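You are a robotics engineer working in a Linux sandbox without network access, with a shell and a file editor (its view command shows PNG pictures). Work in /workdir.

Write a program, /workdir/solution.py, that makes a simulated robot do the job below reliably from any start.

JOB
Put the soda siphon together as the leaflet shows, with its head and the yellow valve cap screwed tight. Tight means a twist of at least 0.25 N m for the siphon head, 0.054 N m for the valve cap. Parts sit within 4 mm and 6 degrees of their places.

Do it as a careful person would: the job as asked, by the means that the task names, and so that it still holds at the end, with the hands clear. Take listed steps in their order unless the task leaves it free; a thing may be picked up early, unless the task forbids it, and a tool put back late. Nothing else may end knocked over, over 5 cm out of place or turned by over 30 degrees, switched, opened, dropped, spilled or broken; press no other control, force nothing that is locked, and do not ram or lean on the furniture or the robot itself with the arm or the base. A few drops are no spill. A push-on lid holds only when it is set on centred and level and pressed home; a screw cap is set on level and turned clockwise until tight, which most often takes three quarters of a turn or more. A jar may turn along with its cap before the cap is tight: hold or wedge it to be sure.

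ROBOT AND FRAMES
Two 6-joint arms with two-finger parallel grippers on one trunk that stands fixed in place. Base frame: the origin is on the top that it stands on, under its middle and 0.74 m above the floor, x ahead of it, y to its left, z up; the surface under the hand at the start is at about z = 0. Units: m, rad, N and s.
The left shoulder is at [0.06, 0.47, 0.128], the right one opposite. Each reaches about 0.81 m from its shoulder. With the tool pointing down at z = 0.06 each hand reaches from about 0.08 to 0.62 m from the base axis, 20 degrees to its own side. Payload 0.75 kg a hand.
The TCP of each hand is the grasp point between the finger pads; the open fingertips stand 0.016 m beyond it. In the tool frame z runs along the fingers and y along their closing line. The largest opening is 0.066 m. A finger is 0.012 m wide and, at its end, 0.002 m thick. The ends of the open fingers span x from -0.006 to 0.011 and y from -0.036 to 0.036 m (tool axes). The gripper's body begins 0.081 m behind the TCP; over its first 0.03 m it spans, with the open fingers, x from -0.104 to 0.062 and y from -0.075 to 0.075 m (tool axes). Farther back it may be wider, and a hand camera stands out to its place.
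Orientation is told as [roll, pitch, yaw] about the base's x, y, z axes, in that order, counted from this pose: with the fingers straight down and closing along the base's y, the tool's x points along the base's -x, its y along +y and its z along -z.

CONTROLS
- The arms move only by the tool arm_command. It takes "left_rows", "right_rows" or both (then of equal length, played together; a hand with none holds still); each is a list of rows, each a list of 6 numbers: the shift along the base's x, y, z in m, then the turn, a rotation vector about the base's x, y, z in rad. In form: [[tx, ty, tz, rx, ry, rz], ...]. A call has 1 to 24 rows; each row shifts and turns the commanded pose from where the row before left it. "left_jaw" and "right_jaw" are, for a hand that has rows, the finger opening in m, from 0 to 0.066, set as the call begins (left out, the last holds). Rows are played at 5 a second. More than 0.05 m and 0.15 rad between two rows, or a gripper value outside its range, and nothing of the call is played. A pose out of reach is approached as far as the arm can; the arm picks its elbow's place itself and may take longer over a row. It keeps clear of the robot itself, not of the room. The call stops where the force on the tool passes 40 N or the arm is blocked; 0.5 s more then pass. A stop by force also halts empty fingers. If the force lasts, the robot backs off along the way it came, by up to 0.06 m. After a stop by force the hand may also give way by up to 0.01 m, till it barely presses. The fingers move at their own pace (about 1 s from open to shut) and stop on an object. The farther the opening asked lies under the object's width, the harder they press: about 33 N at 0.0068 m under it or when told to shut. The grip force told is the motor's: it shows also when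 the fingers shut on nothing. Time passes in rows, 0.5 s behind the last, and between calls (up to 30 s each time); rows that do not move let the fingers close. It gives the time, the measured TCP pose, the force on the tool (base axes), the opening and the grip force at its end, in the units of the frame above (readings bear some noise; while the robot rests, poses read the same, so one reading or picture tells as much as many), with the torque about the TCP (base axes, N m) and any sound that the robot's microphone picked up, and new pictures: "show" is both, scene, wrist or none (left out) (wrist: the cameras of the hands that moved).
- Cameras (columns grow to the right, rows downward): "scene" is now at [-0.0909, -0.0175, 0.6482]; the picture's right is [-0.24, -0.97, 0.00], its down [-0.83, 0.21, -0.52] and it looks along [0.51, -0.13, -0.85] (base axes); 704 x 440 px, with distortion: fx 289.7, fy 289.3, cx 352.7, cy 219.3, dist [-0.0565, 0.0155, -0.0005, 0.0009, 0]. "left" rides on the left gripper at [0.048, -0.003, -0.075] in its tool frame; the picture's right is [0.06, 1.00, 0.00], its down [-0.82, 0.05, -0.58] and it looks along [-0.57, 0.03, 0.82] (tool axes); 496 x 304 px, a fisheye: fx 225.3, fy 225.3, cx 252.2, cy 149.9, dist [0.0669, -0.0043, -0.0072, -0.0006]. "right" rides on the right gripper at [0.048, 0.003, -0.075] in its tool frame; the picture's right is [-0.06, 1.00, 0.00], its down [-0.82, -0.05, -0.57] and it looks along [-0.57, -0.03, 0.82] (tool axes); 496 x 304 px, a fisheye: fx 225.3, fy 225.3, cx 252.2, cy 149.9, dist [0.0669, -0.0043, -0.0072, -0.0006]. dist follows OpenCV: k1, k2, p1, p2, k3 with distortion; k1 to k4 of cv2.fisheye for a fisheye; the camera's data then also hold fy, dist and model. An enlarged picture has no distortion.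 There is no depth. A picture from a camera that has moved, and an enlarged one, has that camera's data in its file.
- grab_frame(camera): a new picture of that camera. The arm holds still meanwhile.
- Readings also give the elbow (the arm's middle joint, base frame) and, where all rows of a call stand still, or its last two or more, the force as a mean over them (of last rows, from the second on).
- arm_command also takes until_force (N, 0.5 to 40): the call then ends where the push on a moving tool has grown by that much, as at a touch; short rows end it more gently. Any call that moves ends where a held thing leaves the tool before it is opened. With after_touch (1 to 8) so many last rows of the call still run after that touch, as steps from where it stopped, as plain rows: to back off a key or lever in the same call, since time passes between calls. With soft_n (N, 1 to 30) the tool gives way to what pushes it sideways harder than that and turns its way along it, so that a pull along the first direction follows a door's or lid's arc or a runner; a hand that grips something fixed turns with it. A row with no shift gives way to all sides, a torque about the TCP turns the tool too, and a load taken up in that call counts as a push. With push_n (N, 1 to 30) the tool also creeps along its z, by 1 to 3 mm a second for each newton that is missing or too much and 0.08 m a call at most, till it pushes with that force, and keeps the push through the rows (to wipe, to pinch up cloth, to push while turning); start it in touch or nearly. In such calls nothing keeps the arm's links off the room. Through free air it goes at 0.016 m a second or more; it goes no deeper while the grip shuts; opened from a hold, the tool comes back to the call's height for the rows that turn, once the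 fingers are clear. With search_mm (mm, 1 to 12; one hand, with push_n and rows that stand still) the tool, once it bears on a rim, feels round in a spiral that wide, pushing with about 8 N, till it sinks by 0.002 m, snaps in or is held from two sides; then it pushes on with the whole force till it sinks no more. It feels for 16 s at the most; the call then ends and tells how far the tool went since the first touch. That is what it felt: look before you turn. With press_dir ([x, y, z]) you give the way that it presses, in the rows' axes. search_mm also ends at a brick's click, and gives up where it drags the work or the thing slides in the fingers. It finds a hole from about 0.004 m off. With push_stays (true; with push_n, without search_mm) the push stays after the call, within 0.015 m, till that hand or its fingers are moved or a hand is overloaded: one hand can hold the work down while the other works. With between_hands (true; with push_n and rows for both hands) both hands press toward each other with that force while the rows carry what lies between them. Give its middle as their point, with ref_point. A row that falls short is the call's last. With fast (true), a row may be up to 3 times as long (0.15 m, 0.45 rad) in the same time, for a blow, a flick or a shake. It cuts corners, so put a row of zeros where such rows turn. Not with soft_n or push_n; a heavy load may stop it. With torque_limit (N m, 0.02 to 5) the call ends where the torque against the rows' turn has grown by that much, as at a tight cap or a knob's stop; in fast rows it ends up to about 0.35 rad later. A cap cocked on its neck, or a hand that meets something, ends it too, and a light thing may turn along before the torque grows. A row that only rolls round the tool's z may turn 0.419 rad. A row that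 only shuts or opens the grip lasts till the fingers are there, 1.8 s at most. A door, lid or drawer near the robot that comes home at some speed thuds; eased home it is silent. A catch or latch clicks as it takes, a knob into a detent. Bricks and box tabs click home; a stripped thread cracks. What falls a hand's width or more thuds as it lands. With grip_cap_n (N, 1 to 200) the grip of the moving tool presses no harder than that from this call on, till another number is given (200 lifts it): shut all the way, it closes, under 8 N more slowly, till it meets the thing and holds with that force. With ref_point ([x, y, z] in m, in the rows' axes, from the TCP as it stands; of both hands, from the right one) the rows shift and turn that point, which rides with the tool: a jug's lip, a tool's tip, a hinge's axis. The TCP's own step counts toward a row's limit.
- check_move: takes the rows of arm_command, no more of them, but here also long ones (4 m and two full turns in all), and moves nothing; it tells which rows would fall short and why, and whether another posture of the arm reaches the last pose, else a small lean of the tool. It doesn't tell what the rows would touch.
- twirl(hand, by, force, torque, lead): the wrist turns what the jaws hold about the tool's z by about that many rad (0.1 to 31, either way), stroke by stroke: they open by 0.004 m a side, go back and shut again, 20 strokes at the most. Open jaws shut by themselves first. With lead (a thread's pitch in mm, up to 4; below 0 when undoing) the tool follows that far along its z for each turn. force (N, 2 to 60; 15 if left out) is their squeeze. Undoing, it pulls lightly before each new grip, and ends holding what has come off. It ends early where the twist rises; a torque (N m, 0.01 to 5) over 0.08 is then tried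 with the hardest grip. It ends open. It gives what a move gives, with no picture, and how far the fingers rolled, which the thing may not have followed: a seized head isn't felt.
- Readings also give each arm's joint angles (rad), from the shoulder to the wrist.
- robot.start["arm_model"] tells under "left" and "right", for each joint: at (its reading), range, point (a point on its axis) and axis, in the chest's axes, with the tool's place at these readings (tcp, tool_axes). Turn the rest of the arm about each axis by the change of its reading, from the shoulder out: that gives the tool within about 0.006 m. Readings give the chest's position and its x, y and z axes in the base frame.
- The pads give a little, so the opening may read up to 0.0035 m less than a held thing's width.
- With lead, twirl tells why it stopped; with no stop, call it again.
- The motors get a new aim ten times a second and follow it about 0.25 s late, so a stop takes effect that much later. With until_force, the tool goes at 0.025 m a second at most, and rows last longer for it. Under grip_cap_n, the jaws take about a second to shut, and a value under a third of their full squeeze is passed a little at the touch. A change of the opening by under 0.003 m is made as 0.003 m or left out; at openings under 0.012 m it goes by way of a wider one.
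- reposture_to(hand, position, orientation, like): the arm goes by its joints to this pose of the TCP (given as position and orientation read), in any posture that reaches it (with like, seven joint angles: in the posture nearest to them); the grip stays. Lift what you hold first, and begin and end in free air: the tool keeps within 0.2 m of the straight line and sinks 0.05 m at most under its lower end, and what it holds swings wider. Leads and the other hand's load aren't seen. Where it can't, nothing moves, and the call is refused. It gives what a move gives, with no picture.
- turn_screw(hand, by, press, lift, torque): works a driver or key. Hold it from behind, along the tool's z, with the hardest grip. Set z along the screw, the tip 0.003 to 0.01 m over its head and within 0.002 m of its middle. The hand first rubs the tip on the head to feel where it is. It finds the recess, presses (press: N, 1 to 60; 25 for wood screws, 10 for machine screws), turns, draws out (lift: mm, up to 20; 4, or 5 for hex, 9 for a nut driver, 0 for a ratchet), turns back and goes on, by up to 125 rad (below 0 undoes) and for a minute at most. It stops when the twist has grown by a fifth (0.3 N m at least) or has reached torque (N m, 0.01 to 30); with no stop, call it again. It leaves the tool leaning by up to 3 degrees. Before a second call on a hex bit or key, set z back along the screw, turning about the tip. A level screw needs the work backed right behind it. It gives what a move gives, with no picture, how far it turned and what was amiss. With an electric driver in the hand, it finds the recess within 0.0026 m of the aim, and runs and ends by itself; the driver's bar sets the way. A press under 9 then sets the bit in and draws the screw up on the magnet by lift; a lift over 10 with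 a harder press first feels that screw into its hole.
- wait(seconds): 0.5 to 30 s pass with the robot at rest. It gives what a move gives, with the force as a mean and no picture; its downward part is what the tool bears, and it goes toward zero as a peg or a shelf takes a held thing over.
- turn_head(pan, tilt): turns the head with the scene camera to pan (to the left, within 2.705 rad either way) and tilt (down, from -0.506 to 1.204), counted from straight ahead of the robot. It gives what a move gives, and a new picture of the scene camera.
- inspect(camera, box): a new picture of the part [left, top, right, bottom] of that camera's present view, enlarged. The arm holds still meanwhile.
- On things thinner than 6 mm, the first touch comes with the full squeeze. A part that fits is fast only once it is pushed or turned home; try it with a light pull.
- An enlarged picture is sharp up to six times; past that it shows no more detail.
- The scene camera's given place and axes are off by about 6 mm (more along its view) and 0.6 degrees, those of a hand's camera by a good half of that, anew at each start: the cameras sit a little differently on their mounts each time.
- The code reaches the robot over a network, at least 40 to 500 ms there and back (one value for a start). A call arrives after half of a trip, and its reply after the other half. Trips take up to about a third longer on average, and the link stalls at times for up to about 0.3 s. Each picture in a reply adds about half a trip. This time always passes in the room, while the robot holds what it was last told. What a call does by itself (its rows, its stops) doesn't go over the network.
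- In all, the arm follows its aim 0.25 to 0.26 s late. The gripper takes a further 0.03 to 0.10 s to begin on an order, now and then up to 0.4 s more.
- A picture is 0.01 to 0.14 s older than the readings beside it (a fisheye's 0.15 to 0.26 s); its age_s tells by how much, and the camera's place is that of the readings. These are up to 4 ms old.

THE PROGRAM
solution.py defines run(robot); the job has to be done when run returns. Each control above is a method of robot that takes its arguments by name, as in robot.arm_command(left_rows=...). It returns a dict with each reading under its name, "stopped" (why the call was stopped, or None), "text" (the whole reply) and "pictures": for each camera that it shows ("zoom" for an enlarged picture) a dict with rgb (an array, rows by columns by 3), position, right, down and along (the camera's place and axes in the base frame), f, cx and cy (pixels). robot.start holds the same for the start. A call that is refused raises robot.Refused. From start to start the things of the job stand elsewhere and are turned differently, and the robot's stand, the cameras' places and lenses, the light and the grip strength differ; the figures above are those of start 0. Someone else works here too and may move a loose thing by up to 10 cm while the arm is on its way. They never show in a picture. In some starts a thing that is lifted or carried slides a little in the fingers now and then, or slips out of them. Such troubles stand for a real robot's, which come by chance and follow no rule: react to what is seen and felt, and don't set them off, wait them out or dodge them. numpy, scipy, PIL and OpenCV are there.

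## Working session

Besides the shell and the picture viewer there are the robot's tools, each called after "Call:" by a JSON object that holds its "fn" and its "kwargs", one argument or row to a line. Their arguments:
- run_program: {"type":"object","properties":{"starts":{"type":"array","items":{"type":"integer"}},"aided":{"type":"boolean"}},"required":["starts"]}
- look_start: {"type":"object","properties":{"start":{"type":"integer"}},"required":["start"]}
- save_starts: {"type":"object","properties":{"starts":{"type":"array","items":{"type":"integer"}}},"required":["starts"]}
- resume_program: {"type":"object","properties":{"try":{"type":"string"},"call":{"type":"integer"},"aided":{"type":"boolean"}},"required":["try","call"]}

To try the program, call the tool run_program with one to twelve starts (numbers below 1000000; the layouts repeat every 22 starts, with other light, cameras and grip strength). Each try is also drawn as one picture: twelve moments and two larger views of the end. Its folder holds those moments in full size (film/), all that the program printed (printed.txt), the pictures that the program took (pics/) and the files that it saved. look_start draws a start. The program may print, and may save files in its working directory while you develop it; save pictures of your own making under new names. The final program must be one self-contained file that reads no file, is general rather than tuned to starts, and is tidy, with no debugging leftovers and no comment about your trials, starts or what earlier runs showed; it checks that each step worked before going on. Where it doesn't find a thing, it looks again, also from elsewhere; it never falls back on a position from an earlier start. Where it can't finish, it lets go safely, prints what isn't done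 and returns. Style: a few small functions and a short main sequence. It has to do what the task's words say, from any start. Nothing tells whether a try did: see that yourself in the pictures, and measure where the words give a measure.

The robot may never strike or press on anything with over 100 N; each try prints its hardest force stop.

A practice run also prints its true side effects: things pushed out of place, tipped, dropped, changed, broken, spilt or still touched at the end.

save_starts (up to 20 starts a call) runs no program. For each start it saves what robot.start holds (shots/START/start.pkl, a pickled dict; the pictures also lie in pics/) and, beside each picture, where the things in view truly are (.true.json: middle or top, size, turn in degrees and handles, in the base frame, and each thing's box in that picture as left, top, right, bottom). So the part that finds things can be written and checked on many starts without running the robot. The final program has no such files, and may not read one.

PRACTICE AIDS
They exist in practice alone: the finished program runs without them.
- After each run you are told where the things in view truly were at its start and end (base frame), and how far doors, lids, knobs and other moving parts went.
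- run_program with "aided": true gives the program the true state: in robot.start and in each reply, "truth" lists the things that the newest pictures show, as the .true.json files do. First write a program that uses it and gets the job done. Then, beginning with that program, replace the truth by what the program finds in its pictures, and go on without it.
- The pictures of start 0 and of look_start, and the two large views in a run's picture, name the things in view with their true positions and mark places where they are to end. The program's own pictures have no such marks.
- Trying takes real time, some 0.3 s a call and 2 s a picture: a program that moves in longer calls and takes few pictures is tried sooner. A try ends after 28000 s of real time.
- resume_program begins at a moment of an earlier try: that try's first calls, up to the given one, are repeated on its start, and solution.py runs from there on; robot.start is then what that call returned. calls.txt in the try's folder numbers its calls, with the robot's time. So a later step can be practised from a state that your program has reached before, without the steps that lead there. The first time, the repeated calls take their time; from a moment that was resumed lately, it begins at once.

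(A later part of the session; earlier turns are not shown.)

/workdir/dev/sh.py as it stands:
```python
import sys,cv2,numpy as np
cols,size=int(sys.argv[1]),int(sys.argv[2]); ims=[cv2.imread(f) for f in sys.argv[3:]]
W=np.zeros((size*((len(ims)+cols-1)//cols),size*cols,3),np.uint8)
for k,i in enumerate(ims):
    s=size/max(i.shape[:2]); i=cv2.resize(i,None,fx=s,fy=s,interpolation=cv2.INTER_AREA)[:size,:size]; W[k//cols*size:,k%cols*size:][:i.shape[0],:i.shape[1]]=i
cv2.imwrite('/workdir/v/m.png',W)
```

```bash
cd /workdir; grep -n "checkpoint\|SETBACK\|grip \|seated" runs/026_start234/log.txt | cut -c1-170 | head -50
```

```text
9:[ 13   26s   24w   5c] ==== checkpoint neck sleeve call 13
16:[ 30   29s   61w  17c] grip neck sleeve l0@0.6 up [0. 0. 1.]
45:[134  165s  228w  44c] seated [ 0.22  0.09 -0.11] [ 0. -0.  0.]
46:[134  165s  228w  44c] ==== checkpoint sealing ring call 134
47:[134  165s  229w  44c] grip sealing ring l3@0.5 up [0. 0. 1.]
75:[225  293s  399w  79c] seated [ 0.26 -0.07  0.1 ] [ 0. -0.  0.]
76:[225  293s  399w  79c] ==== checkpoint riser tube call 225
77:[225  293s  399w  79c] grip riser tube l0@0.9 up [0. 0. 1.]
111:[357  464s  638w 120c] seated [-4.59  1.71 -2.1 ] [ 0.    0.05 -0.  ]
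112:[357  464s  638w 120c] SETBACK the riser tube is not seen in its place
136:[481  713s  959w 246c] grip riser tube l21M-120 up [-0.92  0.   -0.39]
140:[486  728s  972w 249c] SETBACK the riser tube is not where it was seen
156:[589  902s 1205w 352c] grip riser tube l9@1.2 up [-1.    0.    0.03]
160:[595  919s 1215w 355c] SETBACK the riser tube is not where it was seen
184:[760 1211s 1588w 522c] SETBACK the riser tube is nowhere to be seen
193:[813 1285s 1699w 574c] grip riser tube l19M-70 up [-0.98  0.   -0.19]
197:[818 1301s 1709w 576c] SETBACK the riser tube is not where it was seen
207:[876 1391s 1832w 634c] grip riser tube l26M-70 up [-1.   -0.    0.03]
211:[879 1406s 1842w 636c] SETBACK the left arm was stopped (stopped in row 16 (left hand): the force on the tool passed its limit at 48 N (the readings are from after th
218:[912 1460s 1924w 674c] grip riser tube l24M-70 up [-1.    0.    0.03]
223:[918 1479s 1937w 677c] SETBACK the riser tube is not where it was seen
229:[930 1504s 1959w 683c] grip riser tube l24M-70 up [-1.    0.    0.03]
234:[937 1527s 1975w 686c] SETBACK the riser tube is not where it was seen
240:[949 1554s 1999w 691c] grip riser tube l26M-70 up [-1.    0.    0.03]
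244:[955 1575s 2012w 694c] SETBACK the riser tube is not where it was seen
250:[967 1602s 2032w 701c] grip riser tube l26M-20 up [-1.    0.    0.03]
255:[973 1621s 2045w 703c] SETBACK the riser tube is not where it was seen
```

View /workdir/runs/026_start234/film.png

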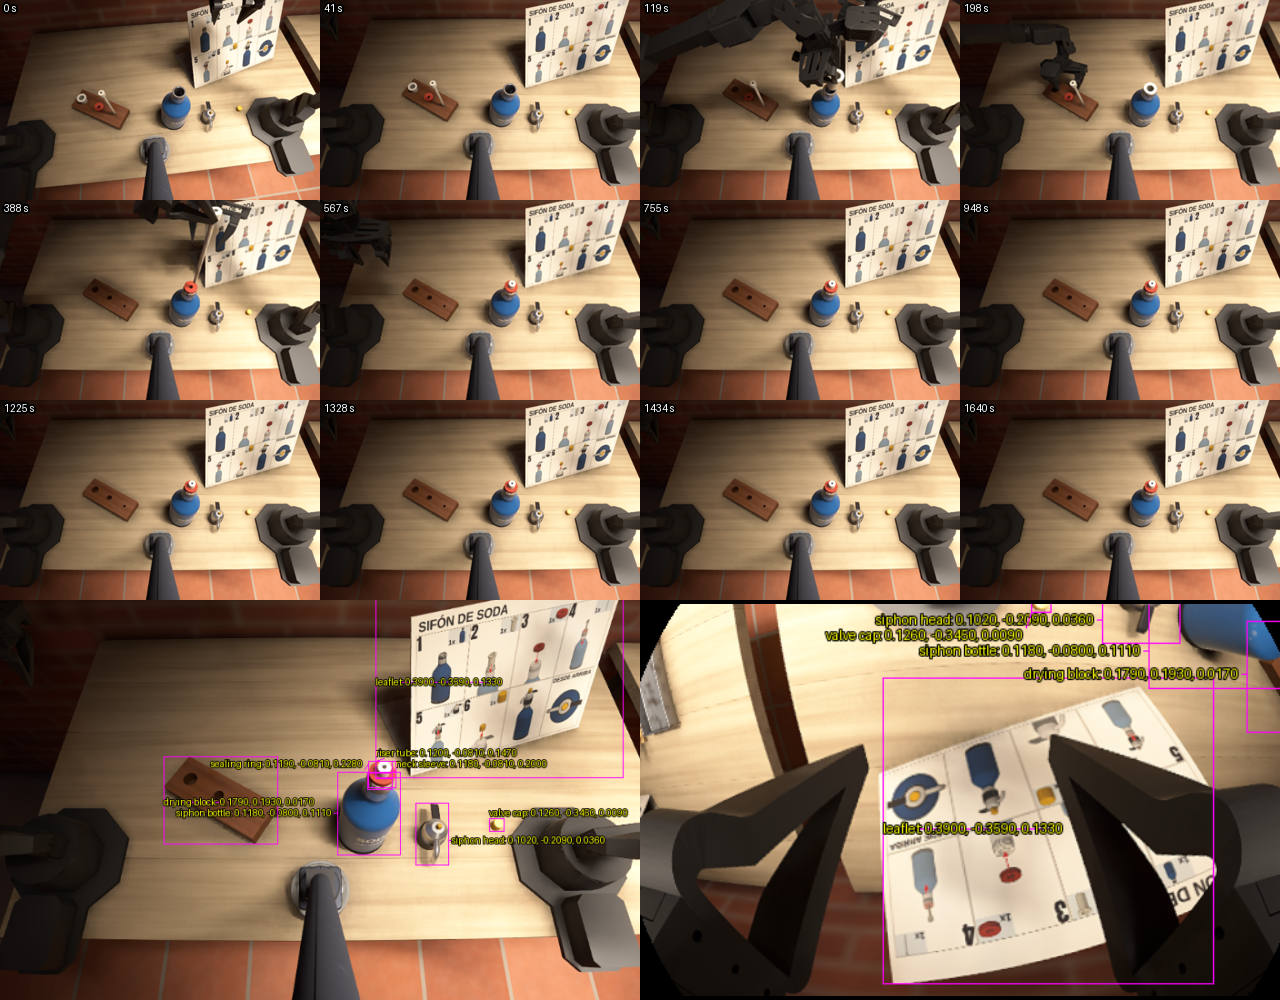

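```bash
cd /workdir; sed -n 88,137p runs/026_start234/log.txt | cut -c1-330; ls runs/026_start234/ | grep -E "^o3[5-9]" | tr '\n' ' '
```

```text
[273  359s  447w  84c] left glide by [ 0.  0. 43.] err [-1.2 -0.   0.8] [-1.1  0.4 -0.6] left 39 33 26 20 13 7 0 -1 side 1.0 1.5 0.4 0.1 0.3 1.0 0.5 1.2 F [-0.9, -0.4, -1.8] w 0.0166
[275  360s  449w  84c]   see l.tub 80/95 d0.7  | [ 25.5 211.6 159.8] tilt [ 1.5 -0.1] off[-0.5  0.9 -1.   2.2  0.3  2.5]
[278  375s  464w  87c] left move by [ -26. -209.  207.] to [117. -71. 469.] err [0.2 1.2 1.5] [-0.  -0.   0.1] q [-1.34  0.32  0.55 -0.36  1.34  0.25] w 0.0166
[279  376s  465w  87c] right jaws 0.066 {} -> 0.066 0.0
[281  387s  475w  89c] right move by [ 11. 328. -52.] to [ 230. -121.  280.] err [ 0.9 -0.2  0. ] [-0.3  0.1  0.3] q [ 0.8   0.23  1.26  0.66  1.94 -1.83] w 0.066
[283  388s  479w  90c]   see r.bot 69/170 d0.7  | [ -0.  -0. 111.] tilt [ 0. -0.] off[ 0.5 -0.3  0.2  0.7 -1.5 -0.1]
[285  390s  481w  91c]   see l.tub 69/138 d1.6  | [ -0.5  -0.6 360.5] tilt [-3.1  0.7] off[-0.5  1.3 -0.6  2.6  1.9  2.6]
[288  392s  486w  93c]   see r.bot 85/120 d0.1, s.bot 61/111 d3.6, ODDS s.bottle, r.rin 95/106 d1.1, s.rin 77/152 d8.3, r.tub 92/74 d5.6, s.tub 82/107 d11.9, s.bot 52/103 d3.2  | [  0.    0.2 365.7] tilt [-3.2 -1.5] off[-0.5  1.3 -0.6  2.6  1.9  2.6]
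[289  397s  490w  93c] left move by [  6.  -6. -16.] to [124. -75. 447.] err [ 1.  -1.8 -1.6] [ 0.1  0.  -0.1] q [-1.33  0.4   0.44 -0.37  1.42  0.22] w 0.0166
[292  398s  497w  96c]   see r.bot 82/136 d0.1, s.bot 42/144 d9.7, r.rin 94/132 d2.6, s.rin 82/179 d2.4, r.tub 75/80 d1.2, s.tub 91/107 d4.1, s.bot 61/134 d2.0, ODDS s.bottle  | [  1.3  -0.1 348.2] tilt [-0.1  0.2] off[-0.5  1.3 -0.6  2.6  1.9  2.6]
[298  406s  503w  96c] left glide by [ 0.5  1.2 -5.1] err [0.4 1.6 4.5] [ 0.1 -0.1  0.1] left -3 5 6 1 3 4 side 0.6 3.4 2.5 1.1 3.3 2.6 F [2.8, -9.8, 8.6] w 0.0166
[301  407s  508w  98c]   see r.bot 75/142 d0.4, s.bot 84/140 d2.2, ODDS s.bottle, r.rin 94/145 d0.6, s.rin 81/195 d2.5, r.tub 84/76 d2.0, s.tub 91/105 d1.3, s.bot 84/140 d2.3, ODDS s.bottle  | [  1.3   2.1 347.4] tilt [ 0.1 -0.2] off[-0.5  1.3 -0.6  2.6  1.9  2.6]
[303  410s  511w  98c] left glide by [ -0.5  -1.5 -22.9] err [ 0.9  0.5 13. ] [1.  0.1 0.2] left 12 13 side 0.6 0.7 F [-0.9, 5.0, -7.3] w 0.0166
[306  411s  514w  99c]   see r.bot 75/144 d0.5, s.bot 83/140 d2.2, ODDS s.bottle, r.rin 94/131 d0.1, s.rin 78/189 d2.5, r.tub 86/88 d2.4, s.tub 95/115 d1.3, s.bot 84/142 d2.3, ODDS s.bottle  | [  2.3   0.2 336.5] tilt [0.9 0.2] off[-0.5  1.3 -0.6  2.6  1.9  2.6]
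[320  424s  540w  99c] left glide by [ -1.8   0.3 -80. ] err [ 0.8 -0.  -0.6] [0.9 0.  0. ] left 73 67 58 53 44 35 27 18 11 3 1 -0 0 -1 side 0.6 1.4 0.5 1.2 1.4 1.0 1.4 0.6 0.9 1.7 1.3 0.7 0.4 0.8 F [0.2, -3.5, 1.3] w 0.0166
[323  424s  545w 100c]   see r.bot 85/141 d0.6, s.bot 87/141 d2.4, ODDS s.bottle, r.rin 89/133 d2.1, s.rin 81/185 d3.5, r.tub 84/80 d5.4, s.tub 47/111 d1.8, s.bot 81/142 d3.6, ODDS s.bottle, s.tub 90/102 d2.1  | [  4.1  -1.4 256. ] tilt [0.6 0.3] off[-0.5  1.3 -0.6  2.6  1.9  2.6]
[337  437s  569w 100c] left glide by [ -3.5   2.7 -69.5] err [ 1.3 -0.7 -0.7] [0.1 0.2 0.3] left 62 53 46 39 32 22 15 8 2 1 1 -0 -0 -1 side 0.4 0.2 0.7 1.7 1.1 0.3 0.4 0.6 0.7 0.8 1.0 1.1 0.6 1.5 F [0.3, -2.5, 0.8] w 0.0166
[341  438s  580w 107c]   see l.bot 52/83 d3.7, r.bot 80/142 d0.2, s.bot 83/134 d3.0, ODDS s.bottle, l.rin 74/195 d4.7, r.rin 84/134 d0.7, s.rin 76/152 d3.5, ODDS r.ring, l.tub 56/119 d3.8, r.tub 51/86 d6.7, s.tub 58/85 d2.5, ODDS s.tube, s.bot 32/121 d4.2, r.rin 84/115 d4.7, ODDS r.ring, s.tub 43/108 d5.2  | [  1.5   0.7 183.7] 
[347  450s  599w 107c] left glide by [ -1.9   0.6 -30.2] err [-0.3  0.1 -0.5] [ 0.3 -0.2  0.3] left 23 14 7 4 -0 -1 side 0.3 0.4 0.8 0.5 0.4 0.3 F [-0.5, -2.0, 0.4] w 0.0166
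[351  451s  613w 114c]   see l.bot 45/114 d5.7, r.bot 76/142 d1.9, s.bot 37/111 d6.8, l.rin 74/119 d2.8, r.rin 73/98 d5.3, s.rin 94/83 d2.6, l.tub 69/51 d2.6, r.tub 44/72 d3.1, s.tub 47/77 d3.5, l.bot 78/118 d0.7, s.bot 76/120 d2.9, ODDS s.bottle, r.tub 56/58 d0.6, s.tub 65/60 d1.2  | [  1.6  -1.2 154.3] tilt [0.4 0.7] off[-0.4 
[352  460s  623w 114c] left jaws 0.0356 {} -> 0.0356 0.0
[353  463s  625w 114c] left move by [ 4. 30. 34.] to [126. -44. 291.] err [-0.7  1.  -1.5] [ 0.1 -0.  -0.1] q [-1.33  0.02  1.57 -0.48  0.72  0.52] w 0.0356
[357  464s  638w 120c]   see l.bot 60/115 d2.1, r.bot 82/150 d0.3, s.bot 60/129 d8.6, l.rin 87/89 d3.1, r.rin 93/88 d0.2, s.rin 66/110 d7.8, ODDS l.ring, l.tub 62/71 d3.4, r.tub 63/74 d0.3, s.tub 52/75 d6.5, ODDS l.tube, l.rin 30/80 d6.3, l.tub 36/68 d8.5  | [ -8.8   2.3 144.5] tilt [0.2 2.6] off[-0.2  2.7 -5.9  5.8  8.3  1.4]
[357  464s  638w 120c] seated [-4.59  1.71 -2.1 ] [ 0.    0.05 -0.  ]
[357  464s  638w 120c] SETBACK the riser tube is not seen in its place
[360  483s  650w 122c] left move by [143. 493. -27.] to [270. 450. 270.] err [0.5 0.4 2.9] [ 0.3 -0.   0.2] q [-0.09 -0.46  1.94 -0.11  1.68 -0.12] w 0.0356
[362  494s  658w 124c] right move by [ -13. -329.   45.] to [ 220. -450.  330.] err [0.3 0.6 0.4] [-0.2 -0.   0. ] q [ 0.11 -0.51  1.71  0.    2.09  0.1 ] w 0.066
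[364  495s  660w 124c]   see s.bot 79/156 d18.6  | [  1.2   0.  111. ] tilt [-0.   0.6]
[365  497s  661w 124c] left jaws 0.066 {} -> 0.0656 0.0
[367  510s  670w 126c] left move by [ -46. -446.   27.] to [229. -16. 280.] err [-1.1  0.5  4.8] [-0.  -1.1  0.1] q [-0.87  0.66  1.26 -1.81  1.84 -1.27] w 0.0656
[369  511s  672w 126c]   see l.bot 86/186 d17.7  | [  0.   -0.1 111. ] tilt [0. 0.] off[ 0.4  0.5 -0.3  2.9  1.   2.2]
[372  512s  679w 131c]   see l.bot 81/144 d0.4, s.bot 86/97 d3.9, l.rin 80/69 d6.4, s.rin 65/106 d7.6, l.tub 49/53 d6.4, s.tub 16/56 d1.8, l.tub 49/53 d6.4, s.tub 16/56 d1.8  | [ -3.7   2.  144. ] tilt [-0.  -0.5] off[ 0.4  0.5 -0.4  3.   1.2  2.1]
[374  529s  691w 133c] left move by [ 44. 461.  -4.] to [270. 450. 270.] err [ 0.1 -1.7 -5.3] [-0.1  1.1  0.5] q [-0.1  -0.41  1.86 -0.07  1.79 -0.14] w 0.0656
[396  529s  750w 161c]   locate s.tub 19/166 d4.4, s.tub 20/240 d9.8, s.tub 10/274 d2.2, s.tub 1/76 d1.5, s.tub 3/255 d9.7, s.tub 12/177 d2.9, s.tub 13/94 d6.5, s.tub 9/162 d1.6, s.tub 24/140 d15.5, s.tub 4/134 d14.4, s.tub 8/144 d1.2, s.tub 8/161 d7.1, s.tub 6/58 d4.4, s.tub 2/118 d10.4, s.tub 5/43 d8.7, s.tub 28/145 d1.8, s.tu
[398  569s  757w 163c] left move by [-120. -190.   35.] to [150. 258. 300.] err [ 1.3 -1.  -0.7] [ 0.6 -0.5 -0.4] q [-1.18 -0.4   1.73 -0.04  1.79 -1.2 ] w 0.0656
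[417  569s  794w 180c]   locate l.tub 24/129 d8.7, l.tub 20/143 d10.6, l.tub 7/123 d4.5, l.tub 1/56 d0.5, l.tub 3/80 d6.2, l.tub 10/20 d0.1, l.tub 13/31 d8.4, l.tub 12/22 d0.8, l.tub 3/12 d4.9, l.tub 7/126 d6.0, l.tub 21/134 d9.4, l.tub 10/34 d1.9, l.tub 18/122 d10.3, l.tub 1/37 d0.8, l.tub 42/93 d8.2, l.tub 10/123 d4.6, l.tub 3
[419  596s  801w 182c] left move by [119. 192. -29.] to [270. 450. 270.] err [-0.9  0.1  2.4] [-0.8  0.1  0.4] q [-0.08 -0.43  1.84 -0.08  1.8  -0.12] w 0.0656
[421  609s  811w 183c] left move by [-119. -192.   28.] to [150. 258. 300.] err [ 0.5  1.2 -1.2] [ 0.8  0.4 -0.2] q [-1.17 -0.4   1.73 -0.05  1.8  -2.7 ] w 0.0656
[434  609s  843w 198c]   locate l.tub 6/126 d7.3, l.tub 9/26 d15.0, l.tub 1/73 d10.1, l.tub 23/149 d16.4, l.tub 26/156 d11.6, l.tub 21/147 d13.7, l.tub 28/135 d11.1, l.tub 21/145 d1.5, l.tub 16/133 d12.0, l.tub 19/166 d12.4, l.tub 28/116 d14.4, l.tub 14/142 d7.7, l.tub 18/152 d8.4, l.tub 2/122 d14.1, l.tub 14/36 d10.1, l.tub 16/
[436  636s  852w 200c] left move by [119. 190. -29.] to [270. 450. 270.] err [-0.7 -0.1  0.1] [-0.3  0.8  0.2] q [-0.09 -0.42  1.85 -0.07  1.8  -0.13] w 0.0656
[438  645s  858w 202c] left move by [-119. -191.   30.] to [150. 258. 300.] err [ 0.7 -0.3 -0.6] [ 0.3  0.3 -0.2] q [-1.17 -0.4   1.73 -0.06  1.8   0.3 ] w 0.0656
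[459  645s  905w 225c]   locate l.tub 2/140 d13.5, l.tub 5/184 d2.4, l.tub 7/137 d6.0, l.tub 5/211 d4.0, l.tub 18/129 d1.0, l.tub 20/137 d1.2, l.tub 4/125 d9.8, l.tub 21/133 d2.5, l.tub 4/123 d12.9, l.tub 14/146 d3.0, l.tub 7/174 d14.1, l.tub 5/103 d1.2, l.tub 34/144 d2.9, l.tub 25/147 d1.4, l.tub 23/142 d1.5, l.tub 30/122 d0.9,
[461  678s  913w 227c] left move by [119. 192. -29.] to [270. 450. 270.] err [-0.3 -1.1  1.1] [ 0.  -0.2 -0. ] q [-0.1  -0.43  1.85 -0.06  1.79 -0.13] w 0.0656
[463  687s  920w 229c] right move by [-64. 194. -29.] to [ 150. -258.  300.] err [-0.8  0.2 -1.6] [-0.2 -0.1  0.3] q [ 1.17 -0.4   1.73 -0.    1.81  1.17] w 0.066
[475  687s  946w 241c]   locate r.tub 8/105 d4.7, r.tub 15/114 d4.8, r.tub 7/150 d7.2, r.tub 18/174 d2.6, r.tub 14/57 d2.3, r.tub 5/30 d5.9, r.tub 9/47 d3.4, r.tub 11/54 d6.0, r.tub 26/86 d3.1, r.tub 21/83 d0.4, r.tub 31/94 d4.8, r.tub 12/96 d3.9, r.tub 21/151 d1.5, r.tub 30/180 d6.1, r.tub 37/141 d2.7, r.tub 33/147 d3.5, r.tub 
[477  710s  952w 243c] right move by [  71. -192.   32.] to [ 220. -450.  330.] err [-0.7 -0.7  0.1] [-0.   0.4 -0.2] q [ 0.11 -0.52  1.71  0.01  2.06  0.11] w 0.066
[479  711s  953w 244c]   see s.hea 76/367 d5.4  | [ -14.9 -131.9   35.6] tilt [-0.   0.1]
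[481  713s  955w 244c]   see s.cap 83/86 d15.6  | [   7.5 -272.     9.1] tilt [ 0.1 -0.2]
[481  713s  959w 246c] grip riser tube l21M-120 up [-0.92  0.   -0.39]
[482  716s  961w 246c] left jaws 0.049 {} -> 0.0486 0.0
o351_left_bottle.jpg o351_left_ring.jpg o351_left_tube.jpg o351_right_bottle.jpg o351_right_ring.jpg o351_right_tube.jpg o351_scene_bottle.jpg o351_scene_ring.jpg o351_scene_tube.jpg o357_left_bottle.jpg o357_left_ring.jpg o357_left_tube.jpg o357_right_bottle.jpg o357_right_ring.jpg o357_right_tube.jpg o357_scene_bottle.jpg o357_scene_ring.jpg o357_scene_tube.jpg o364_scene_bottle.jpg o369_left_bottle.jpg o372_left_bottle.jpg o372_left_ring.jpg o372_left_tube.jpg o372_scene_bottle.jpg o372_scene_ring.jpg o372_scene_tube.jpg o376_scene_tube.jpg o377_scene_tube.jpg o378_scene_tube.jpg o379_scene_tube.jpg o380_scene_tube.jpg o381_scene_tube.jpg o382_scene_tube.jpg o384_scene_tube.jpg o387_scene_tube.jpg o388_scene_tube.jpg o389_scene_tube.jpg o391_scene_tube.jpg o392_scene_tube.jpg o394_scene_tube.jpg o395_scene_tube.jpg o396_scene_tube.jpg 
```

```bash
cd /workdir; R=runs/026_start234; python3 dev/sh.py 4 400 $R/o288_scene_bottle.jpg $R/o288_scene_ring.jpg $R/o288_scene_tube.jpg $R/o288_right_tube.jpg $R/o357_left_ring.jpg $R/o357_left_tube.jpg $R/o357_right_tube.jpg $R/o357_scene_tube.jpg $R/o372_left_ring.jpg $R/o372_left_tube.jpg $R/o372_scene_ring.jpg $R/o372_scene_tube.jpg; grep "see " $R/log.txt | head -32 | cut -c1-260
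```

```text
[ 35   56s   75w  19c]   see l.sle 81/206 d17.4  | [ 95.1 337.5  33.3] tilt [ 0. -0.] off[ 0.6  0.3 -0.   2.3  1.1  0.9]
[ 50   67s   83w  19c]   see l.sle 83/257 d0.7  | [ 95.  337.1  33.4] tilt [ 0. -0.] off[ 0.6  0.3 -0.   2.2  0.9  1. ]
[ 65   79s   92w  19c]   see l.sle 86/273 d0.4  | [ 94.8 337.2  33.3] tilt [0. 0.] off[ 0.6  0.3 -0.   2.2  0.9  1. ]
[ 77   90s  104w  20c]   see l.sle 77/287 d1.0  | [ 94.8 335.9  76.5] tilt [-0.3 -0.1] off[ 0.6  0.3 -0.   2.3  0.9  1. ]
[ 85  117s  137w  25c]   see r.bot 75/250 d8.9  | [ -0.   0. 111.] tilt [-0. -0.] off[ 0.   0.  -0.2  0.7 -1.4 -0.4]
[ 87  119s  141w  25c]   see l.sle 77/294 d0.1  | [  2.8   0.3 275.4] tilt [ 0.6 -0.1] off[ 0.6  0.3 -0.   2.3  0.9  1. ]
[ 91  120s  148w  29c]   see l.bot 72/231 d6.3, r.bot 85/214 d0.3, s.bot 73/209 d4.8, l.sle 75/274 d0.0, r.sle 76/112 d1.8, s.sle 61/128 d3.5  | [ -3.9  -2.  272.3] tilt [ 1.2 -1.2] off[-0.2  0.9 -0.6  2.7  1.5  2.5]
[ 96  127s  159w  32c]   see l.bot 73/242 d0.3, r.bot 91/272 d0.2, s.bot 85/245 d0.6, l.sle 80/338 d0.1, r.sle 76/125 d0.3, s.sle 71/170 d1.9  | [ -1.3  -0.4 263.6] tilt [-0.  -0.2] off[-0.3  1.  -0.8  2.8  1.8  2.5]
[103  134s  172w  34c]   see l.bot 79/237 d0.3, r.bot 91/245 d0.7, s.bot 86/249 d0.2, l.sle 80/353 d0.2, r.sle 70/181 d0.6, s.sle 69/186 d1.3  | [  0.5   0.1 255.7] tilt [0.3 0.1] off[-0.2  1.  -0.8  2.8  1.9  2.4]
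[118  146s  193w  38c]   see l.bot 75/230 d0.3, r.bot 89/228 d0.7, s.bot 85/218 d0.1, l.sle 73/279 d0.5, r.sle 76/147 d0.5, s.sle 65/139 d0.8  | [  1.   -0.2 237.8] tilt [0.4 0.2] off[-0.2  1.  -0.7  2.8  1.7  2.5]
[128  156s  214w  41c]   see l.bot 75/172 d0.8, r.bot 78/207 d0.3, s.bot 83/107 d0.1, l.sle 75/160 d0.3, r.sle 69/102 d0.5, s.sle 68/125 d1.1  | [  0.5  -0.  207.6] tilt [0.5 0. ] off[-0.2  0.9 -0.6  2.7  1.6  2.4]
[134  165s  228w  44c]   see l.bot 80/114 d0.5, r.bot 90/154 d0.1, s.bot 86/134 d0.9, l.sle 78/161 d0.8, r.sle 68/148 d1.3, s.sle 57/183 d0.5  | [  0.2   0.  199.4] tilt [ 0.  -0.1] off[-0.2  0.8 -0.3  2.6  1.3  2.7]
[141  191s  251w  49c]   see l.rin 85/172 d5.6  | [ 61.  277.3  35. ] tilt [-0. -0.] off[-0.   0.7 -0.5  3.4  1.7  2.6]
[155  202s  260w  49c]   see l.rin 92/208 d1.1  | [ 60.5 276.6  35. ] tilt [ 0. -0.] off[ 0.   0.6 -0.5  3.4  1.7  2.7]
[168  212s  267w  49c]   see l.rin 92/219 d0.8  | [ 60.5 275.9  35. ] tilt [0. 0.] off[ 0.   0.6 -0.5  3.5  1.7  2.7]
[179  224s  280w  49c]   see l.rin 89/165 d1.1  | [ 60.6 275.9  56.9] tilt [ 0.  -0.4] off[ 0.   0.7 -0.5  3.3  1.8  2.6]
[187  252s  313w  53c]   see r.bot 84/169 d0.7  | [ -0.   0. 111.] tilt [-0. -0.] off[ 0.1 -0.1 -0.   0.8 -1.6 -0.2]
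[189  253s  315w  54c]   see l.rin 95/155 d0.6  | [  1.    0.5 261.6] tilt [-0.2 -0.1] off[ 0.   0.7 -0.4  3.4  1.9  2.6]
[193  254s  324w  59c]   see l.bot 72/99 d6.4, r.bot 90/132 d0.4, s.bot 63/102 d5.4, l.sle 75/157 d0.3, r.sle 77/122 d1.4, s.sle 20/40 d5.2, l.rin 97/118 d0.3, r.rin 84/76 d1.0, s.rin 52/49 d7.7, ODDS s.ring, s.sle 36/40 d5.5, s.rin 59/54 d7.0, ODDS s.ring  | 
[198  263s  339w  62c]   see l.bot 81/117 d0.6, r.bot 83/153 d0.3, s.bot 87/98 d4.3, l.sle 63/138 d0.4, r.sle 73/160 d0.8, s.sle 52/77 d0.9, l.rin 93/146 d0.4, r.rin 75/103 d1.1, s.rin 84/63 d2.1  | [  3.6  -0.7 246.5] tilt [-0.2  0.9] off[ 0.1  1.1 -0.9  2.1 
[206  271s  358w  67c]   see l.bot 81/120 d0.6, r.bot 85/161 d0.9, s.bot 86/100 d0.8, l.sle 72/115 d0.2, r.sle 70/155 d1.2, s.sle 45/56 d0.9, l.rin 92/142 d0.8, r.rin 74/114 d0.1, s.rin 83/64 d1.0, s.sle 52/54 d0.9, ODDS s.sleeve  | [  2.9  -1.1 239.7] tilt [0
[219  284s  379w  71c]   see l.bot 83/113 d0.4, r.bot 76/161 d0.5, s.bot 85/93 d0.9, l.sle 80/78 d0.9, r.sle 69/79 d0.8, s.sle 66/57 d0.7, l.rin 95/131 d1.3, r.rin 71/96 d0.6, s.rin 77/65 d0.9  | [  3.4  -1.4 228.8] tilt [0.6 0.3] off[ 0.1  1.2 -1.   2.1  1.7 
[225  293s  399w  79c]   see l.bot 37/118 d9.6, r.bot 76/144 d0.9, s.bot 53/141 d14.6, l.sle 33/68 d10.3, r.sle 82/70 d0.3, s.sle 33/71 d4.3, l.rin 90/143 d6.1, r.rin 92/125 d0.4, s.rin 65/153 d6.2, ODDS s.ring, l.bot 62/110 d1.2, l.sle 54/51 d2.7, s.sle 38/62
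[232  324s  423w  83c]   see l.tub 75/170 d7.3  | [ 28.4 215.6 108.1] tilt [ 0. -0.] off[-0.5  1.5 -0.2  2.6  0.4  2.8]
[247  336s  432w  84c]   see l.tub 68/173 d2.1  | [ 27.2 214.3 108. ] tilt [-0.1 -0. ] off[-0.5  1.4 -0.5  2.7  0.9  2.7]
[259  346s  438w  84c]   see l.tub 80/171 d1.9  | [ 25.6 212.9 108. ] tilt [-0.3 -0. ] off[-0.4  1.3 -0.7  2.9  1.4  2.6]
[275  360s  449w  84c]   see l.tub 80/95 d0.7  | [ 25.5 211.6 159.8] tilt [ 1.5 -0.1] off[-0.5  0.9 -1.   2.2  0.3  2.5]
[283  388s  479w  90c]   see r.bot 69/170 d0.7  | [ -0.  -0. 111.] tilt [ 0. -0.] off[ 0.5 -0.3  0.2  0.7 -1.5 -0.1]
[285  390s  481w  91c]   see l.tub 69/138 d1.6  | [ -0.5  -0.6 360.5] tilt [-3.1  0.7] off[-0.5  1.3 -0.6  2.6  1.9  2.6]
[288  392s  486w  93c]   see r.bot 85/120 d0.1, s.bot 61/111 d3.6, ODDS s.bottle, r.rin 95/106 d1.1, s.rin 77/152 d8.3, r.tub 92/74 d5.6, s.tub 82/107 d11.9, s.bot 52/103 d3.2  | [  0.    0.2 365.7] tilt [-3.2 -1.5] off[-0.5  1.3 -0.6  2.6  1.9  2.6]
[292  398s  497w  96c]   see r.bot 82/136 d0.1, s.bot 42/144 d9.7, r.rin 94/132 d2.6, s.rin 82/179 d2.4, r.tub 75/80 d1.2, s.tub 91/107 d4.1, s.bot 61/134 d2.0, ODDS s.bottle  | [  1.3  -0.1 348.2] tilt [-0.1  0.2] off[-0.5  1.3 -0.6  2.6  1.9  2.6]
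[301  407s  508w  98c]   see r.bot 75/142 d0.4, s.bot 84/140 d2.2, ODDS s.bottle, r.rin 94/145 d0.6, s.rin 81/195 d2.5, r.tub 84/76 d2.0, s.tub 91/105 d1.3, s.bot 84/140 d2.3, ODDS s.bottle  | [  1.3   2.1 347.4] tilt [ 0.1 -0.2] off[-0.5  1.3 -0.6  2.6  1.9  
```

View /workdir/v/m.png

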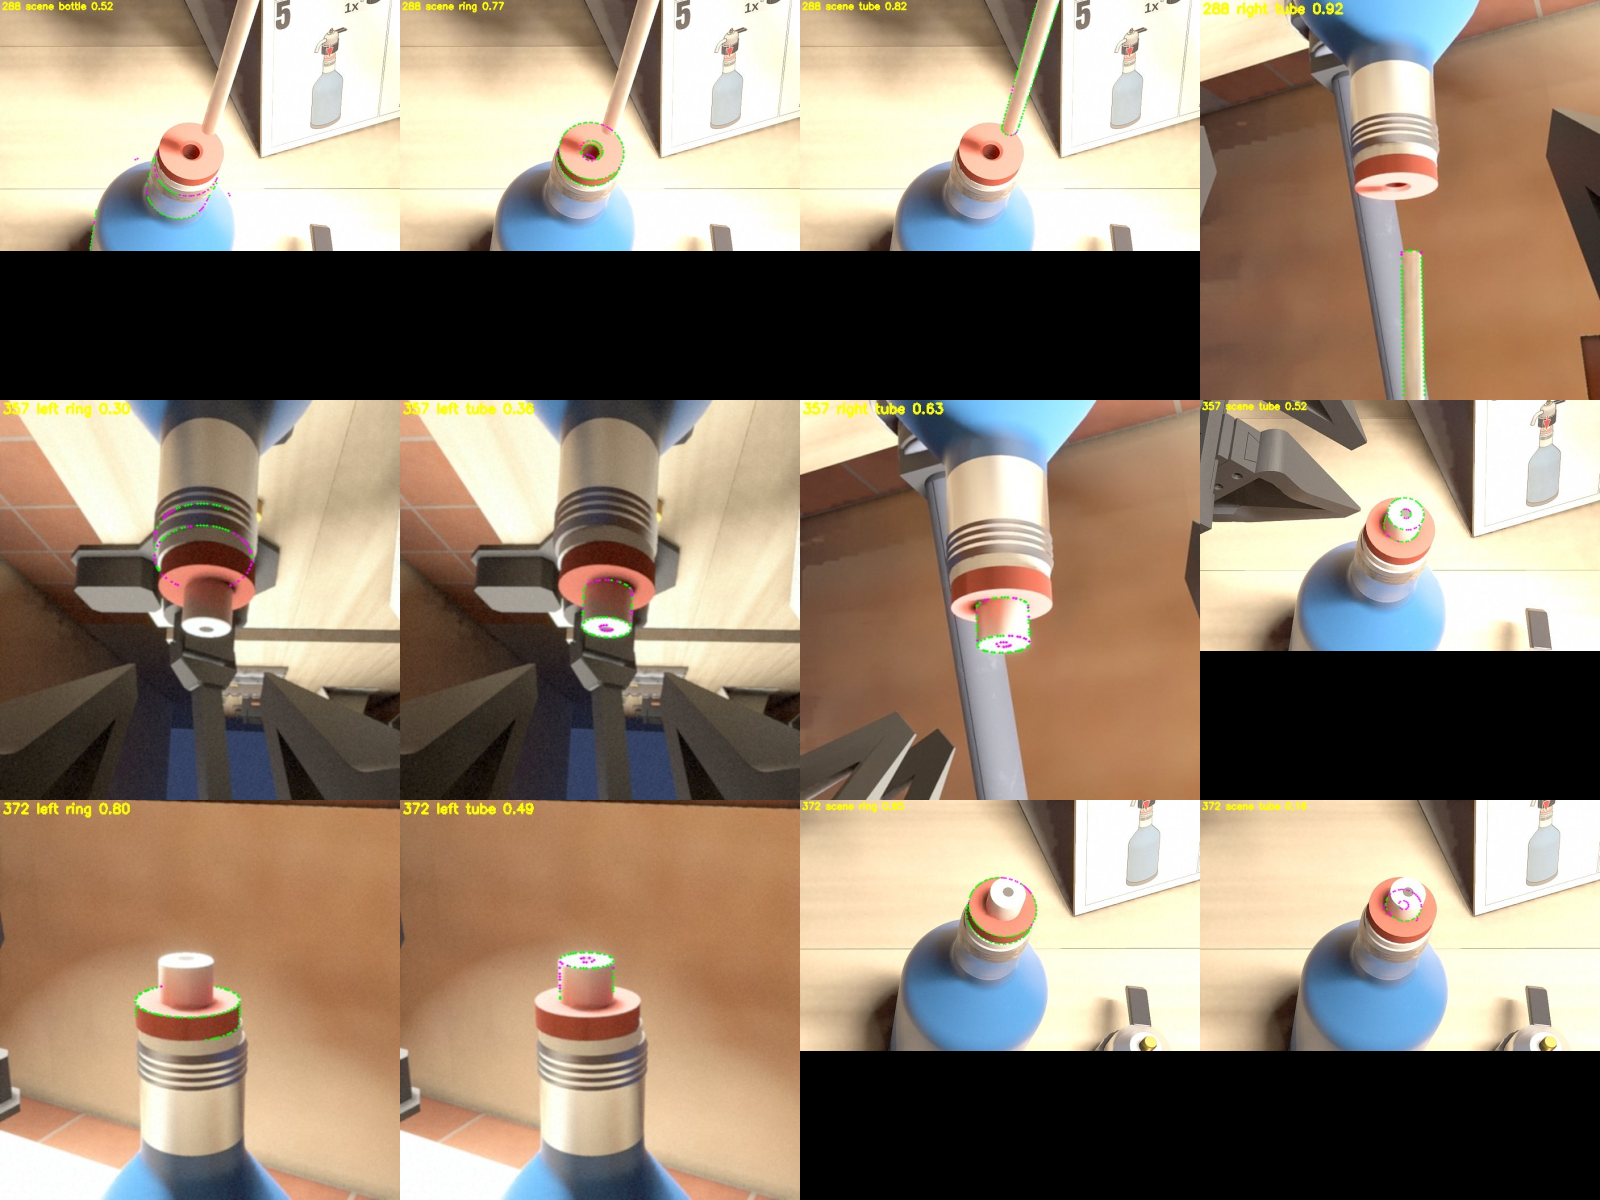

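```bash
cd /workdir; cat > dev/lg.sh <<'EOF'
#!/bin/bash
# lg.sh run from to [width]
awk -v a=$2 -v b=$3 '{n=$0; sub(/^\[ */,"",n); n=n+0; if (n>=a && n<=b) print}' /workdir/runs/$1/log.txt | sed -E 's/^\[ *([0-9]+)[^]]*\]/\1/; s/ left ([-0-9]+ )*side [0-9. ]*/ /; s/ q \[[^]]*\]//; s/  +/ /g' | cut -c1-${4:-300}
EOF
chmod +x dev/lg.sh; for s in 221 224 233 241; do echo $s; grep "checkpoint\|SETBACK\|grip \|seated" runs/026_start$s/log.txt | sed -E 's/^\[ *([0-9]+)[^]]*\]/\1/; s/ up .*//; s/==== //' | cut -c1-70 | tr '\n' ';'; echo; done
```

```text
221
14 checkpoint neck sleeve call 14;32 grip neck sleeve l0@0.6;134 seated [-0.81 -0.29  0.29] [ 0. -0.  0.];134 checkpoint sealing ring call 134;134 grip sealing ring l3@0.5;216 SETBACK the sealing ring is not seen in its place;239 seated [-0.42 -0.34  0.36] [-0.01  0.01 -0.  ];241 seated [ 0.65 -0.39 -1.07] [-0.01 -0.    0.  ];241 checkpoint riser tube call 241;241 grip riser tube l0@0.9;294 SETBACK the left arm does not reach its place;353 SETBACK the riser tube does not go down into its place;447 SETBACK the riser tube does not go down into its place;536 SETBACK the riser tube does not go down into its place;633 seated [2.24 0.77 0.39] [ 0.   -0.03  0.  ];633 checkpoint siphon head call 633;633 grip siphon head r2@0.0;732 grip bottle l2@-1.6;758 checkpoint held call 758;815 seated [ 0.13 -0.17  0.5 ] [-0.   -0.01  0.  ];815 checkpoint valve cap call 815;815 grip valve cap r4@-0.0;836 SETBACK the valve cap is not where it was seen;846 grip valve cap r4@-0.0;852 SETBACK the valve cap is not where it was seen;860 grip valve cap r4@0.0;944 grip bottle l2@-1.6;982 checkpoint held call 982;1080 SETBACK the fingers missed the valve cap;1102 grip valve cap r65@-0.0;1147 grip bottle l3@-1.6;1175 checkpoint held call 1175;1223 seated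 [-2.4  -2.14 -0.2 ] [ 0. -0. -0.];
224
15 checkpoint neck sleeve call 15;31 grip neck sleeve l0@0.6;122 seated [-0.77 -0.37  0.1 ] [0. 0. 0.];122 checkpoint sealing ring call 122;122 grip sealing ring l3@0.5;205 seated [-1.49 -0.63  0.14] [0. 0. 0.];205 checkpoint riser tube call 205;205 grip riser tube l0@0.9;343 SETBACK the riser tube does not go down into its place;488 seated [-1.6   0.67  3.83] [ 0.02 -0.01  0.  ];488 SETBACK the riser tube is not seen in its place;510 seated [-0.36  0.05  0.26] [0.   0.02 0.  ];512 seated [ 0.45 -0.04 -0.75] [ 0.01 -0.01  0.  ];512 checkpoint siphon head call 512;512 grip siphon head r3@0.6;512 grip bottle l2@-1.6;566 grip siphon head r3@0.6;676 grip bottle l2@-1.6;727 grip siphon head r3@-0.0;759 grip bottle l2@-1.6;791 checkpoint held call 791;857 seated [ 0.11 -0.11  0.59] [-0. -0.  0.];857 checkpoint valve cap call 857;857 grip valve cap r4@0.0;932 grip bottle l2@-1.6;961 checkpoint held call 961;1023 seated [-0.29 -0.19 -0.14] [ 0.01 -0.   -0.  ];
233
15 checkpoint neck sleeve call 15;31 grip neck sleeve l0@0.6;125 seated [-0.55  0.2   0.09] [-0. -0.  0.];125 checkpoint sealing ring call 125;125 grip sealing ring l3@0.5;203 seated [-0.44  0.44  0.14] [ 0.01 -0.    0.  ];203 checkpoint riser tube call 203;203 grip riser tube l0@0.9;344 seated [-1.43 -0.42  0.22] [-0.   -0.02 -0.  ];344 checkpoint siphon head call 344;344 grip siphon head r3@0.6;350 SETBACK the siphon head is not where it was seen;365 grip siphon head r3@0.6;365 grip bottle l2@-1.6;408 grip siphon head r3@0.6;452 SETBACK the siphon head is not where it was seen;452 SETBACK the siphon head has to be taken anew;540 grip bottle l2@-1.6;600 grip siphon head r3@0.0;639 grip bottle l2@-1.6;671 checkpoint held call 671;732 seated [0.09 0.06 0.74] [-0. -0.  0.];732 checkpoint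 valve cap call 732;732 grip valve cap r13@-0.0;815 grip bottle l2@-1.6;842 checkpoint held call 842;900 seated [0.18 0.02 0.14] [ 0.01  0.   -0.  ];
241
15 checkpoint neck sleeve call 15;31 grip neck sleeve l0@0.6;130 seated [-0.3  -0.39  0.03] [ 0. -0.  0.];130 checkpoint sealing ring call 130;130 grip sealing ring l3@0.5;220 seated [-0.22  0.1  -0.05] [ 0. -0. -0.];220 checkpoint riser tube call 220;220 grip riser tube l0@0.9;360 seated [-1.79 -0.29  0.16] [0. 0. 0.];360 checkpoint siphon head call 360;360 grip siphon head r3@0.6;403 SETBACK the bottle is not where it was seen;486 grip bottle l2@-1.6;547 grip siphon head r2@-0.0;576 grip bottle l2@-1.6;610 checkpoint held call 610;673 seated [ 0.08 -0.26  0.74] [-0.01 -0.    0.  ];673 checkpoint valve cap call 673;673 grip valve cap r4@-0.0;767 grip bottle l2@-1.6;796 checkpoint held call 796;848 seated [-0.99 -0.63  0.66] [-0.02  0.03  0.  ];
```

```bash
cd /workdir; dev/lg.sh 026_start221 180 241 290; echo ...; dev/lg.sh 026_start221 280 353 290
```

```text
180 right move by [-75. 274. -54.] to [ 145. -174. 280.] err [-0.4 -1.4 -0.4] [ 0.1 0.1 -0.1] w 0.0659
182 see r.bot 77/149 d5.9 | [ -0. 0. 111.] tilt [-0. -0.] off[-0.4 0.1 -0.6 1. 1.9 -1.7]
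184 see l.rin 95/169 d0.1 | [ -3.2 0.2 263.2] tilt [-0.2 -0. ] off[ 1.3 -0.5 0.7 -2.6 -0.1 1.1]
188 see l.bot 80/97 d5.9, r.bot 79/123 d0.8, s.bot 80/98 d0.7, l.sle 82/166 d0.2, r.sle 67/126 d1.6, s.sle 88/107 d0.4, l.rin 95/121 d0.2, r.rin 86/93 d2.3, s.rin 69/57 d3.6 | [ -7.2 -2.2 265.6] tilt [-1.1 0.4] off[ 1. -0.7 0.8 -2.9 -0.7 -0.2]
189 left move by [ 6. 1. -19.] to [186. -60. 265.] err [ 1.1 1.6 -0.6] [ 0.4 -0.1 -0.1] w 0.0308
193 see l.bot 79/125 d0.4, r.bot 88/154 d0.2, s.bot 84/105 d0.4, l.sle 77/129 d0.2, r.sle 67/162 d1.1, s.sle 87/119 d0.4, l.rin 98/158 d0.6, r.rin 79/129 d3.1, s.rin 85/72 d2.3 | [ 0.4 1.1 245.7] tilt [0. 0.1] off[ 1. -0.7 0.8 -3. -0.7 -0.2]
199 left glide by [-1.1 -1.4 -5.6] err [-0.3 -0.3 -0.1] [-0.1 0.1 -0. ] F [1.2, -1.8, 0.9] w 0.0308
203 see l.bot 75/132 d0.6, r.bot 91/165 d0.7, s.bot 84/105 d0.6, l.sle 73/128 d0.1, r.sle 69/149 d0.3, s.sle 86/105 d0.3, l.rin 94/159 d0.7, r.rin 71/137 d1.7, s.rin 95/76 d0.9 | [ -1.2 -0.6 240.1] tilt [-0.1 0.1] off[ 1. -0.8 0.8 -2.9 -0.7 -0.2]
206 left glide by [ 0.5 0.2 -10. ] err [0.4 0.6 0.7] [0.4 0.1 0.2] F [-2.2, 4.4, -3.3] w 0.0308
210 see l.bot 78/118 d0.2, r.bot 78/148 d1.6, s.bot 80/96 d0.7, l.sle 79/82 d0.1, r.sle 61/84 d0.3, s.sle 83/76 d0.2, l.rin 91/140 d0.6, r.rin 89/117 d2.9, s.rin 91/69 d1.1 | [ -0. 0.1 230.8] tilt [0.3 0. ] off[ 1. -0.8 0.8 -2.9 -0.7 -0.2]
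211 left jaws 0.0498 {} -> 0.0498 0.1
212 left move by [ 3. 19. 43.] to [189. -42. 294.] err [ 1.8 -1.7 -2.3] [-0.1 0.3 0. ] w 0.0498
216 see l.bot 67/109 d1.0, r.bot 76/148 d0.3, s.bot 82/116 d0.2, l.sle 52/67 d1.4, r.sle 84/71 d0.8, s.sle 84/65 d0.5, l.rin 88/152 d4.4, r.rin 79/128 d1.5, s.rin 81/147 d0.9, ODDS s.ring, ODDS r.ring, r.rin 77/94 d4.0, s.rin 77/133 d2.9, ODDS s.ring, ODDS r.ring | [ -0.1 -0.2 224.3] tilt 
216 SETBACK the sealing ring is not seen in its place
219 left move by [ 77. 498. -17.] to [270. 450. 270.] err [-1.6 -0.6 -0.6] [ 0.3 0.3 -0.1] w 0.0498
221 right move by [ 75. -266. 48.] to [ 220. -450. 330.] err [ 0.6 2.5 -0. ] [ 0.2 -0. 0.2] w 0.0659
223 see s.bot 83/191 d0.6 | [ 0.1 -0.1 111. ] tilt [0.1 0. ]
224 left jaws 0.066 {} -> 0.0658 0.0
226 left move by [ 11. -457. -12.] to [279. 6. 280.] err [ 0.5 -1. 5. ] [ 0.6 -0.9 0.2] w 0.0658
228 see l.bot 80/151 d23.2 | [ -0.1 -0. 111. ] tilt [ 0. -0.] off[ 0.4 0.1 -0.4 -3.2 -1.3 0.4]
231 see l.bot 73/157 d0.7, s.bot 87/118 d1.5, l.sle 74/66 d1.0, s.sle 77/68 d1.7, l.rin 96/126 d1.9, s.rin 86/152 d1.3 | [ -0.8 -0.2 228.4] tilt [-0.5 0.6] off[ 0.4 0.4 -0.3 -3.8 -1.1 0.5]
233 left move by [-21. 448. -24.] to [270. 450. 270.] err [-0.2 -0.3 -5. ] [-0. 1.5 0.3] w 0.0658
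235 see s.tub 72/172 d12.7 | [ 45.7 141. 108.1] tilt [ 0.1 -0. ]
237 see s.hea 82/372 d7.7 | [-148.6 -50.9 35.6] tilt [0. 0.]
239 see s.cap 100/77 d4.6 | [ -39.3 -158.1 9.1] tilt [ 0. -0.]
239 seated [-0.42 -0.34 0.36] [-0.01 0.01 -0. ]
241 see s.bot 88/127 d15.0, s.sle 72/73 d0.8, s.rin 88/150 d1.0 | [ 0.6 0.1 226.9] tilt [-0.4 -0.1] off[ 0.4 0.4 -0.3 -3.8 -1.1 0.5]
241 seated [ 0.65 -0.39 -1.07] [-0.01 -0. 0. ]
241 ==== checkpoint riser tube call 241
241 grip riser tube l0@0.9 up [0. 0. 1.]
...
289 left glide by [ 0. 0. 43.] err [0.4 0.7 0.7] [-0.1 0.3 -0.6] F [-0.1, 1.5, -2.6] w 0.0165
291 see l.tub 84/125 d0.4 | [ 44.7 139.1 153.5] tilt [0.1 0.5] off[ 0.7 -0.1 -0.9 -4.1 1. 0.6]
294 !! arm_command None ['left hand out of reach, approached as far as the arm can: row 1 (row 1: the arm is stretched; short by 0.007 m and 0.017 rad)']
294 left move by [ -42. -137. 214.] to [186. -63. 469.] err [15.5 13.3 14.3] [-0.8 -2.6 1.6] w 0.0165
294 SETBACK the left arm does not reach its place
296 see l.tub 68/99 d0.7 | [ 20. 14.5 391.3] tilt [ 1.6 -2.1] off[ 0.7 -0.5 -1.3 -4.2 -0.4 0.6]
297 left glide by [0. 0. 0.] err [0. 0. 0.] [0. 0. 0.] left side F [-0.6, 1.6, -0.3] w 0.0165
300 left move by [ 69. 500. -224.] to [270. 450. 270.] err [ 1.5 -9.5 -14.4] [-0.4 1.1 0.1] w 0.0165
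302 see s.bot 85/193 d0.6 | [ 0.1 0.1 111. ] tilt [-0. 0.1]
304 see s.hea 82/361 d10.0 | [-150. -56.3 35.5] tilt [ 0. -0.]
306 see s.cap 94/79 d4.6 | [ -40.5 -162.1 9. ] tilt [-0. -0.]
308 left move by [ -81. -514. 221.] to [188. -61. 469.] err [-1.6 2.9 4. ] [-0.4 -0.1 -0.3] w 0.0165
309 right jaws 0.066 {} -> 0.0659 0.1
311 right move by [-160. 338. -49.] to [ 74. -109. 280.] err [-1.2 -1.8 -1.4] [-0.3 -0.2 -0.1] w 0.0659
313 see r.bot 79/179 d19.7 | [ -0.1 -0.1 111. ] tilt [ 0. -0.] off[-0.1 -0. 0.2 1.4 2.7 -1.4]
315 see l.tub 80/99 d0.7 | [ 0.2 2.3 373. ] tilt [-0.6 -0.2] off[-0. 0. -0. -0. -0.1 -0. ]
318 see r.bot 82/118 d0.2, s.bot 91/106 d10.9, r.rin 95/108 d0.7, s.rin 89/138 d0.7, r.tub 5/59 d69.6, s.tub 82/74 d25.0 | [ 9.2 -12.9 362.2] tilt [-5.9 -0. ] off[-0. 0. -0. -0. -0.1 -0. ]
319 left move by [ -9. 1. -11.] to [177. -57. 464.] err [-0. 1.8 3.8] [-0.4 -0.1 0.2] w 0.0165
322 see r.bot 76/137 d0.6, s.bot 88/124 d0.3, r.rin 84/134 d0.3, s.rin 80/168 d0.2, r.tub 14/68 d20.5, s.tub 96/94 d5.9 | [ -5.9 1.6 360.3] tilt [-0. 0.1] off[-0. 0. -0. -0. -0.1 -0. ]
324 left glide by [ 5.7 -1.8 -16.8] err [-4.2 -2.9 -1. ] [1.2 0.5 0.3] F [3.0, -7.4, 10.1] w 0.0165
327 see r.bot 75/146 d0.3, s.bot 89/136 d0.7, r.rin 91/144 d0.4, s.rin 79/166 d0.1, s.tub 91/109 d1.6, r.tub 11/74 d12.6 | [ -5.1 -5.1 343.7] tilt [1.1 0.7] off[-0. 0. -0. -0. -0.1 -0. ]
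330 left glide by [ 5.9 3.1 -18.9] err [-5.6 -0.4 20.8] [ 1.3 0.2 -0.4] F [-0.8, 5.9, -4.1] w 0.0165
333 see r.bot 74/138 d0.4, s.bot 89/134 d0.2, r.rin 78/137 d1.0, s.rin 82/165 d0.1, r.tub 10/75 d12.5, s.tub 98/106 d0.8, r.tub 8/75 d12.1 | [ -6.1 -2.8 346.9] tilt [1.3 0.3] off[-0. 0. -0. -0. -0.1 -0. ]
338 left glide by [ 6.2 2.3 -90.4] err [-4.4 -1.3 71.9] [ 2. 0.5 -0.1] F [2.7, -6.7, 12.7] w 0.0165
341 see r.bot 76/137 d0.4, s.bot 92/136 d0.7, r.rin 75/119 d0.8, s.rin 83/156 d0.5, s.tub 87/112 d4.1, r.tub 13/102 d11.9 | [ -6.4 -2.2 328.5] tilt [1.6 0.7] off[-0. 0. -0. -0. -0.1 -0. ]
344 left glide by [ 5.8 3.6 -141.9] err [ -7.1 -0.4 142. ] [ 0.7 0.2 -0.1] F [3.6, -7.5, 15.9] w 0.0165
347 see r.bot 79/137 d0.1, s.bot 93/136 d0.7, r.rin 84/121 d0.8, s.rin 89/155 d0.5, r.tub 31/96 d9.9, s.tub 93/112 d2.2, r.tub 38/97 d9.3 | [ -7.9 0.1 328.5] tilt [0.4 0.4] off[-0. 0. -0. -0. -0.1 -0. ]
350 left glide by [ 7.3 0.6 -175. ] err [ -8.9 3.7 174.9] [ 0.1 -0.1 -0.3] F [-2.0, 7.1, -0.5] w 0.0165
353 see r.bot 79/140 d0.0, s.bot 93/136 d0.6, r.rin 91/131 d0.6, s.rin 85/150 d0.5, r.tub 17/103 d10.8, s.tub 92/112 d2.5, r.tub 41/97 d9.2 | [ -8.8 2.1 328.4] tilt [-0.7 0.2] off[-0. 0. -0. -0. -0.1 -0. ]
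353 SETBACK the riser tube does not go down into its place
```

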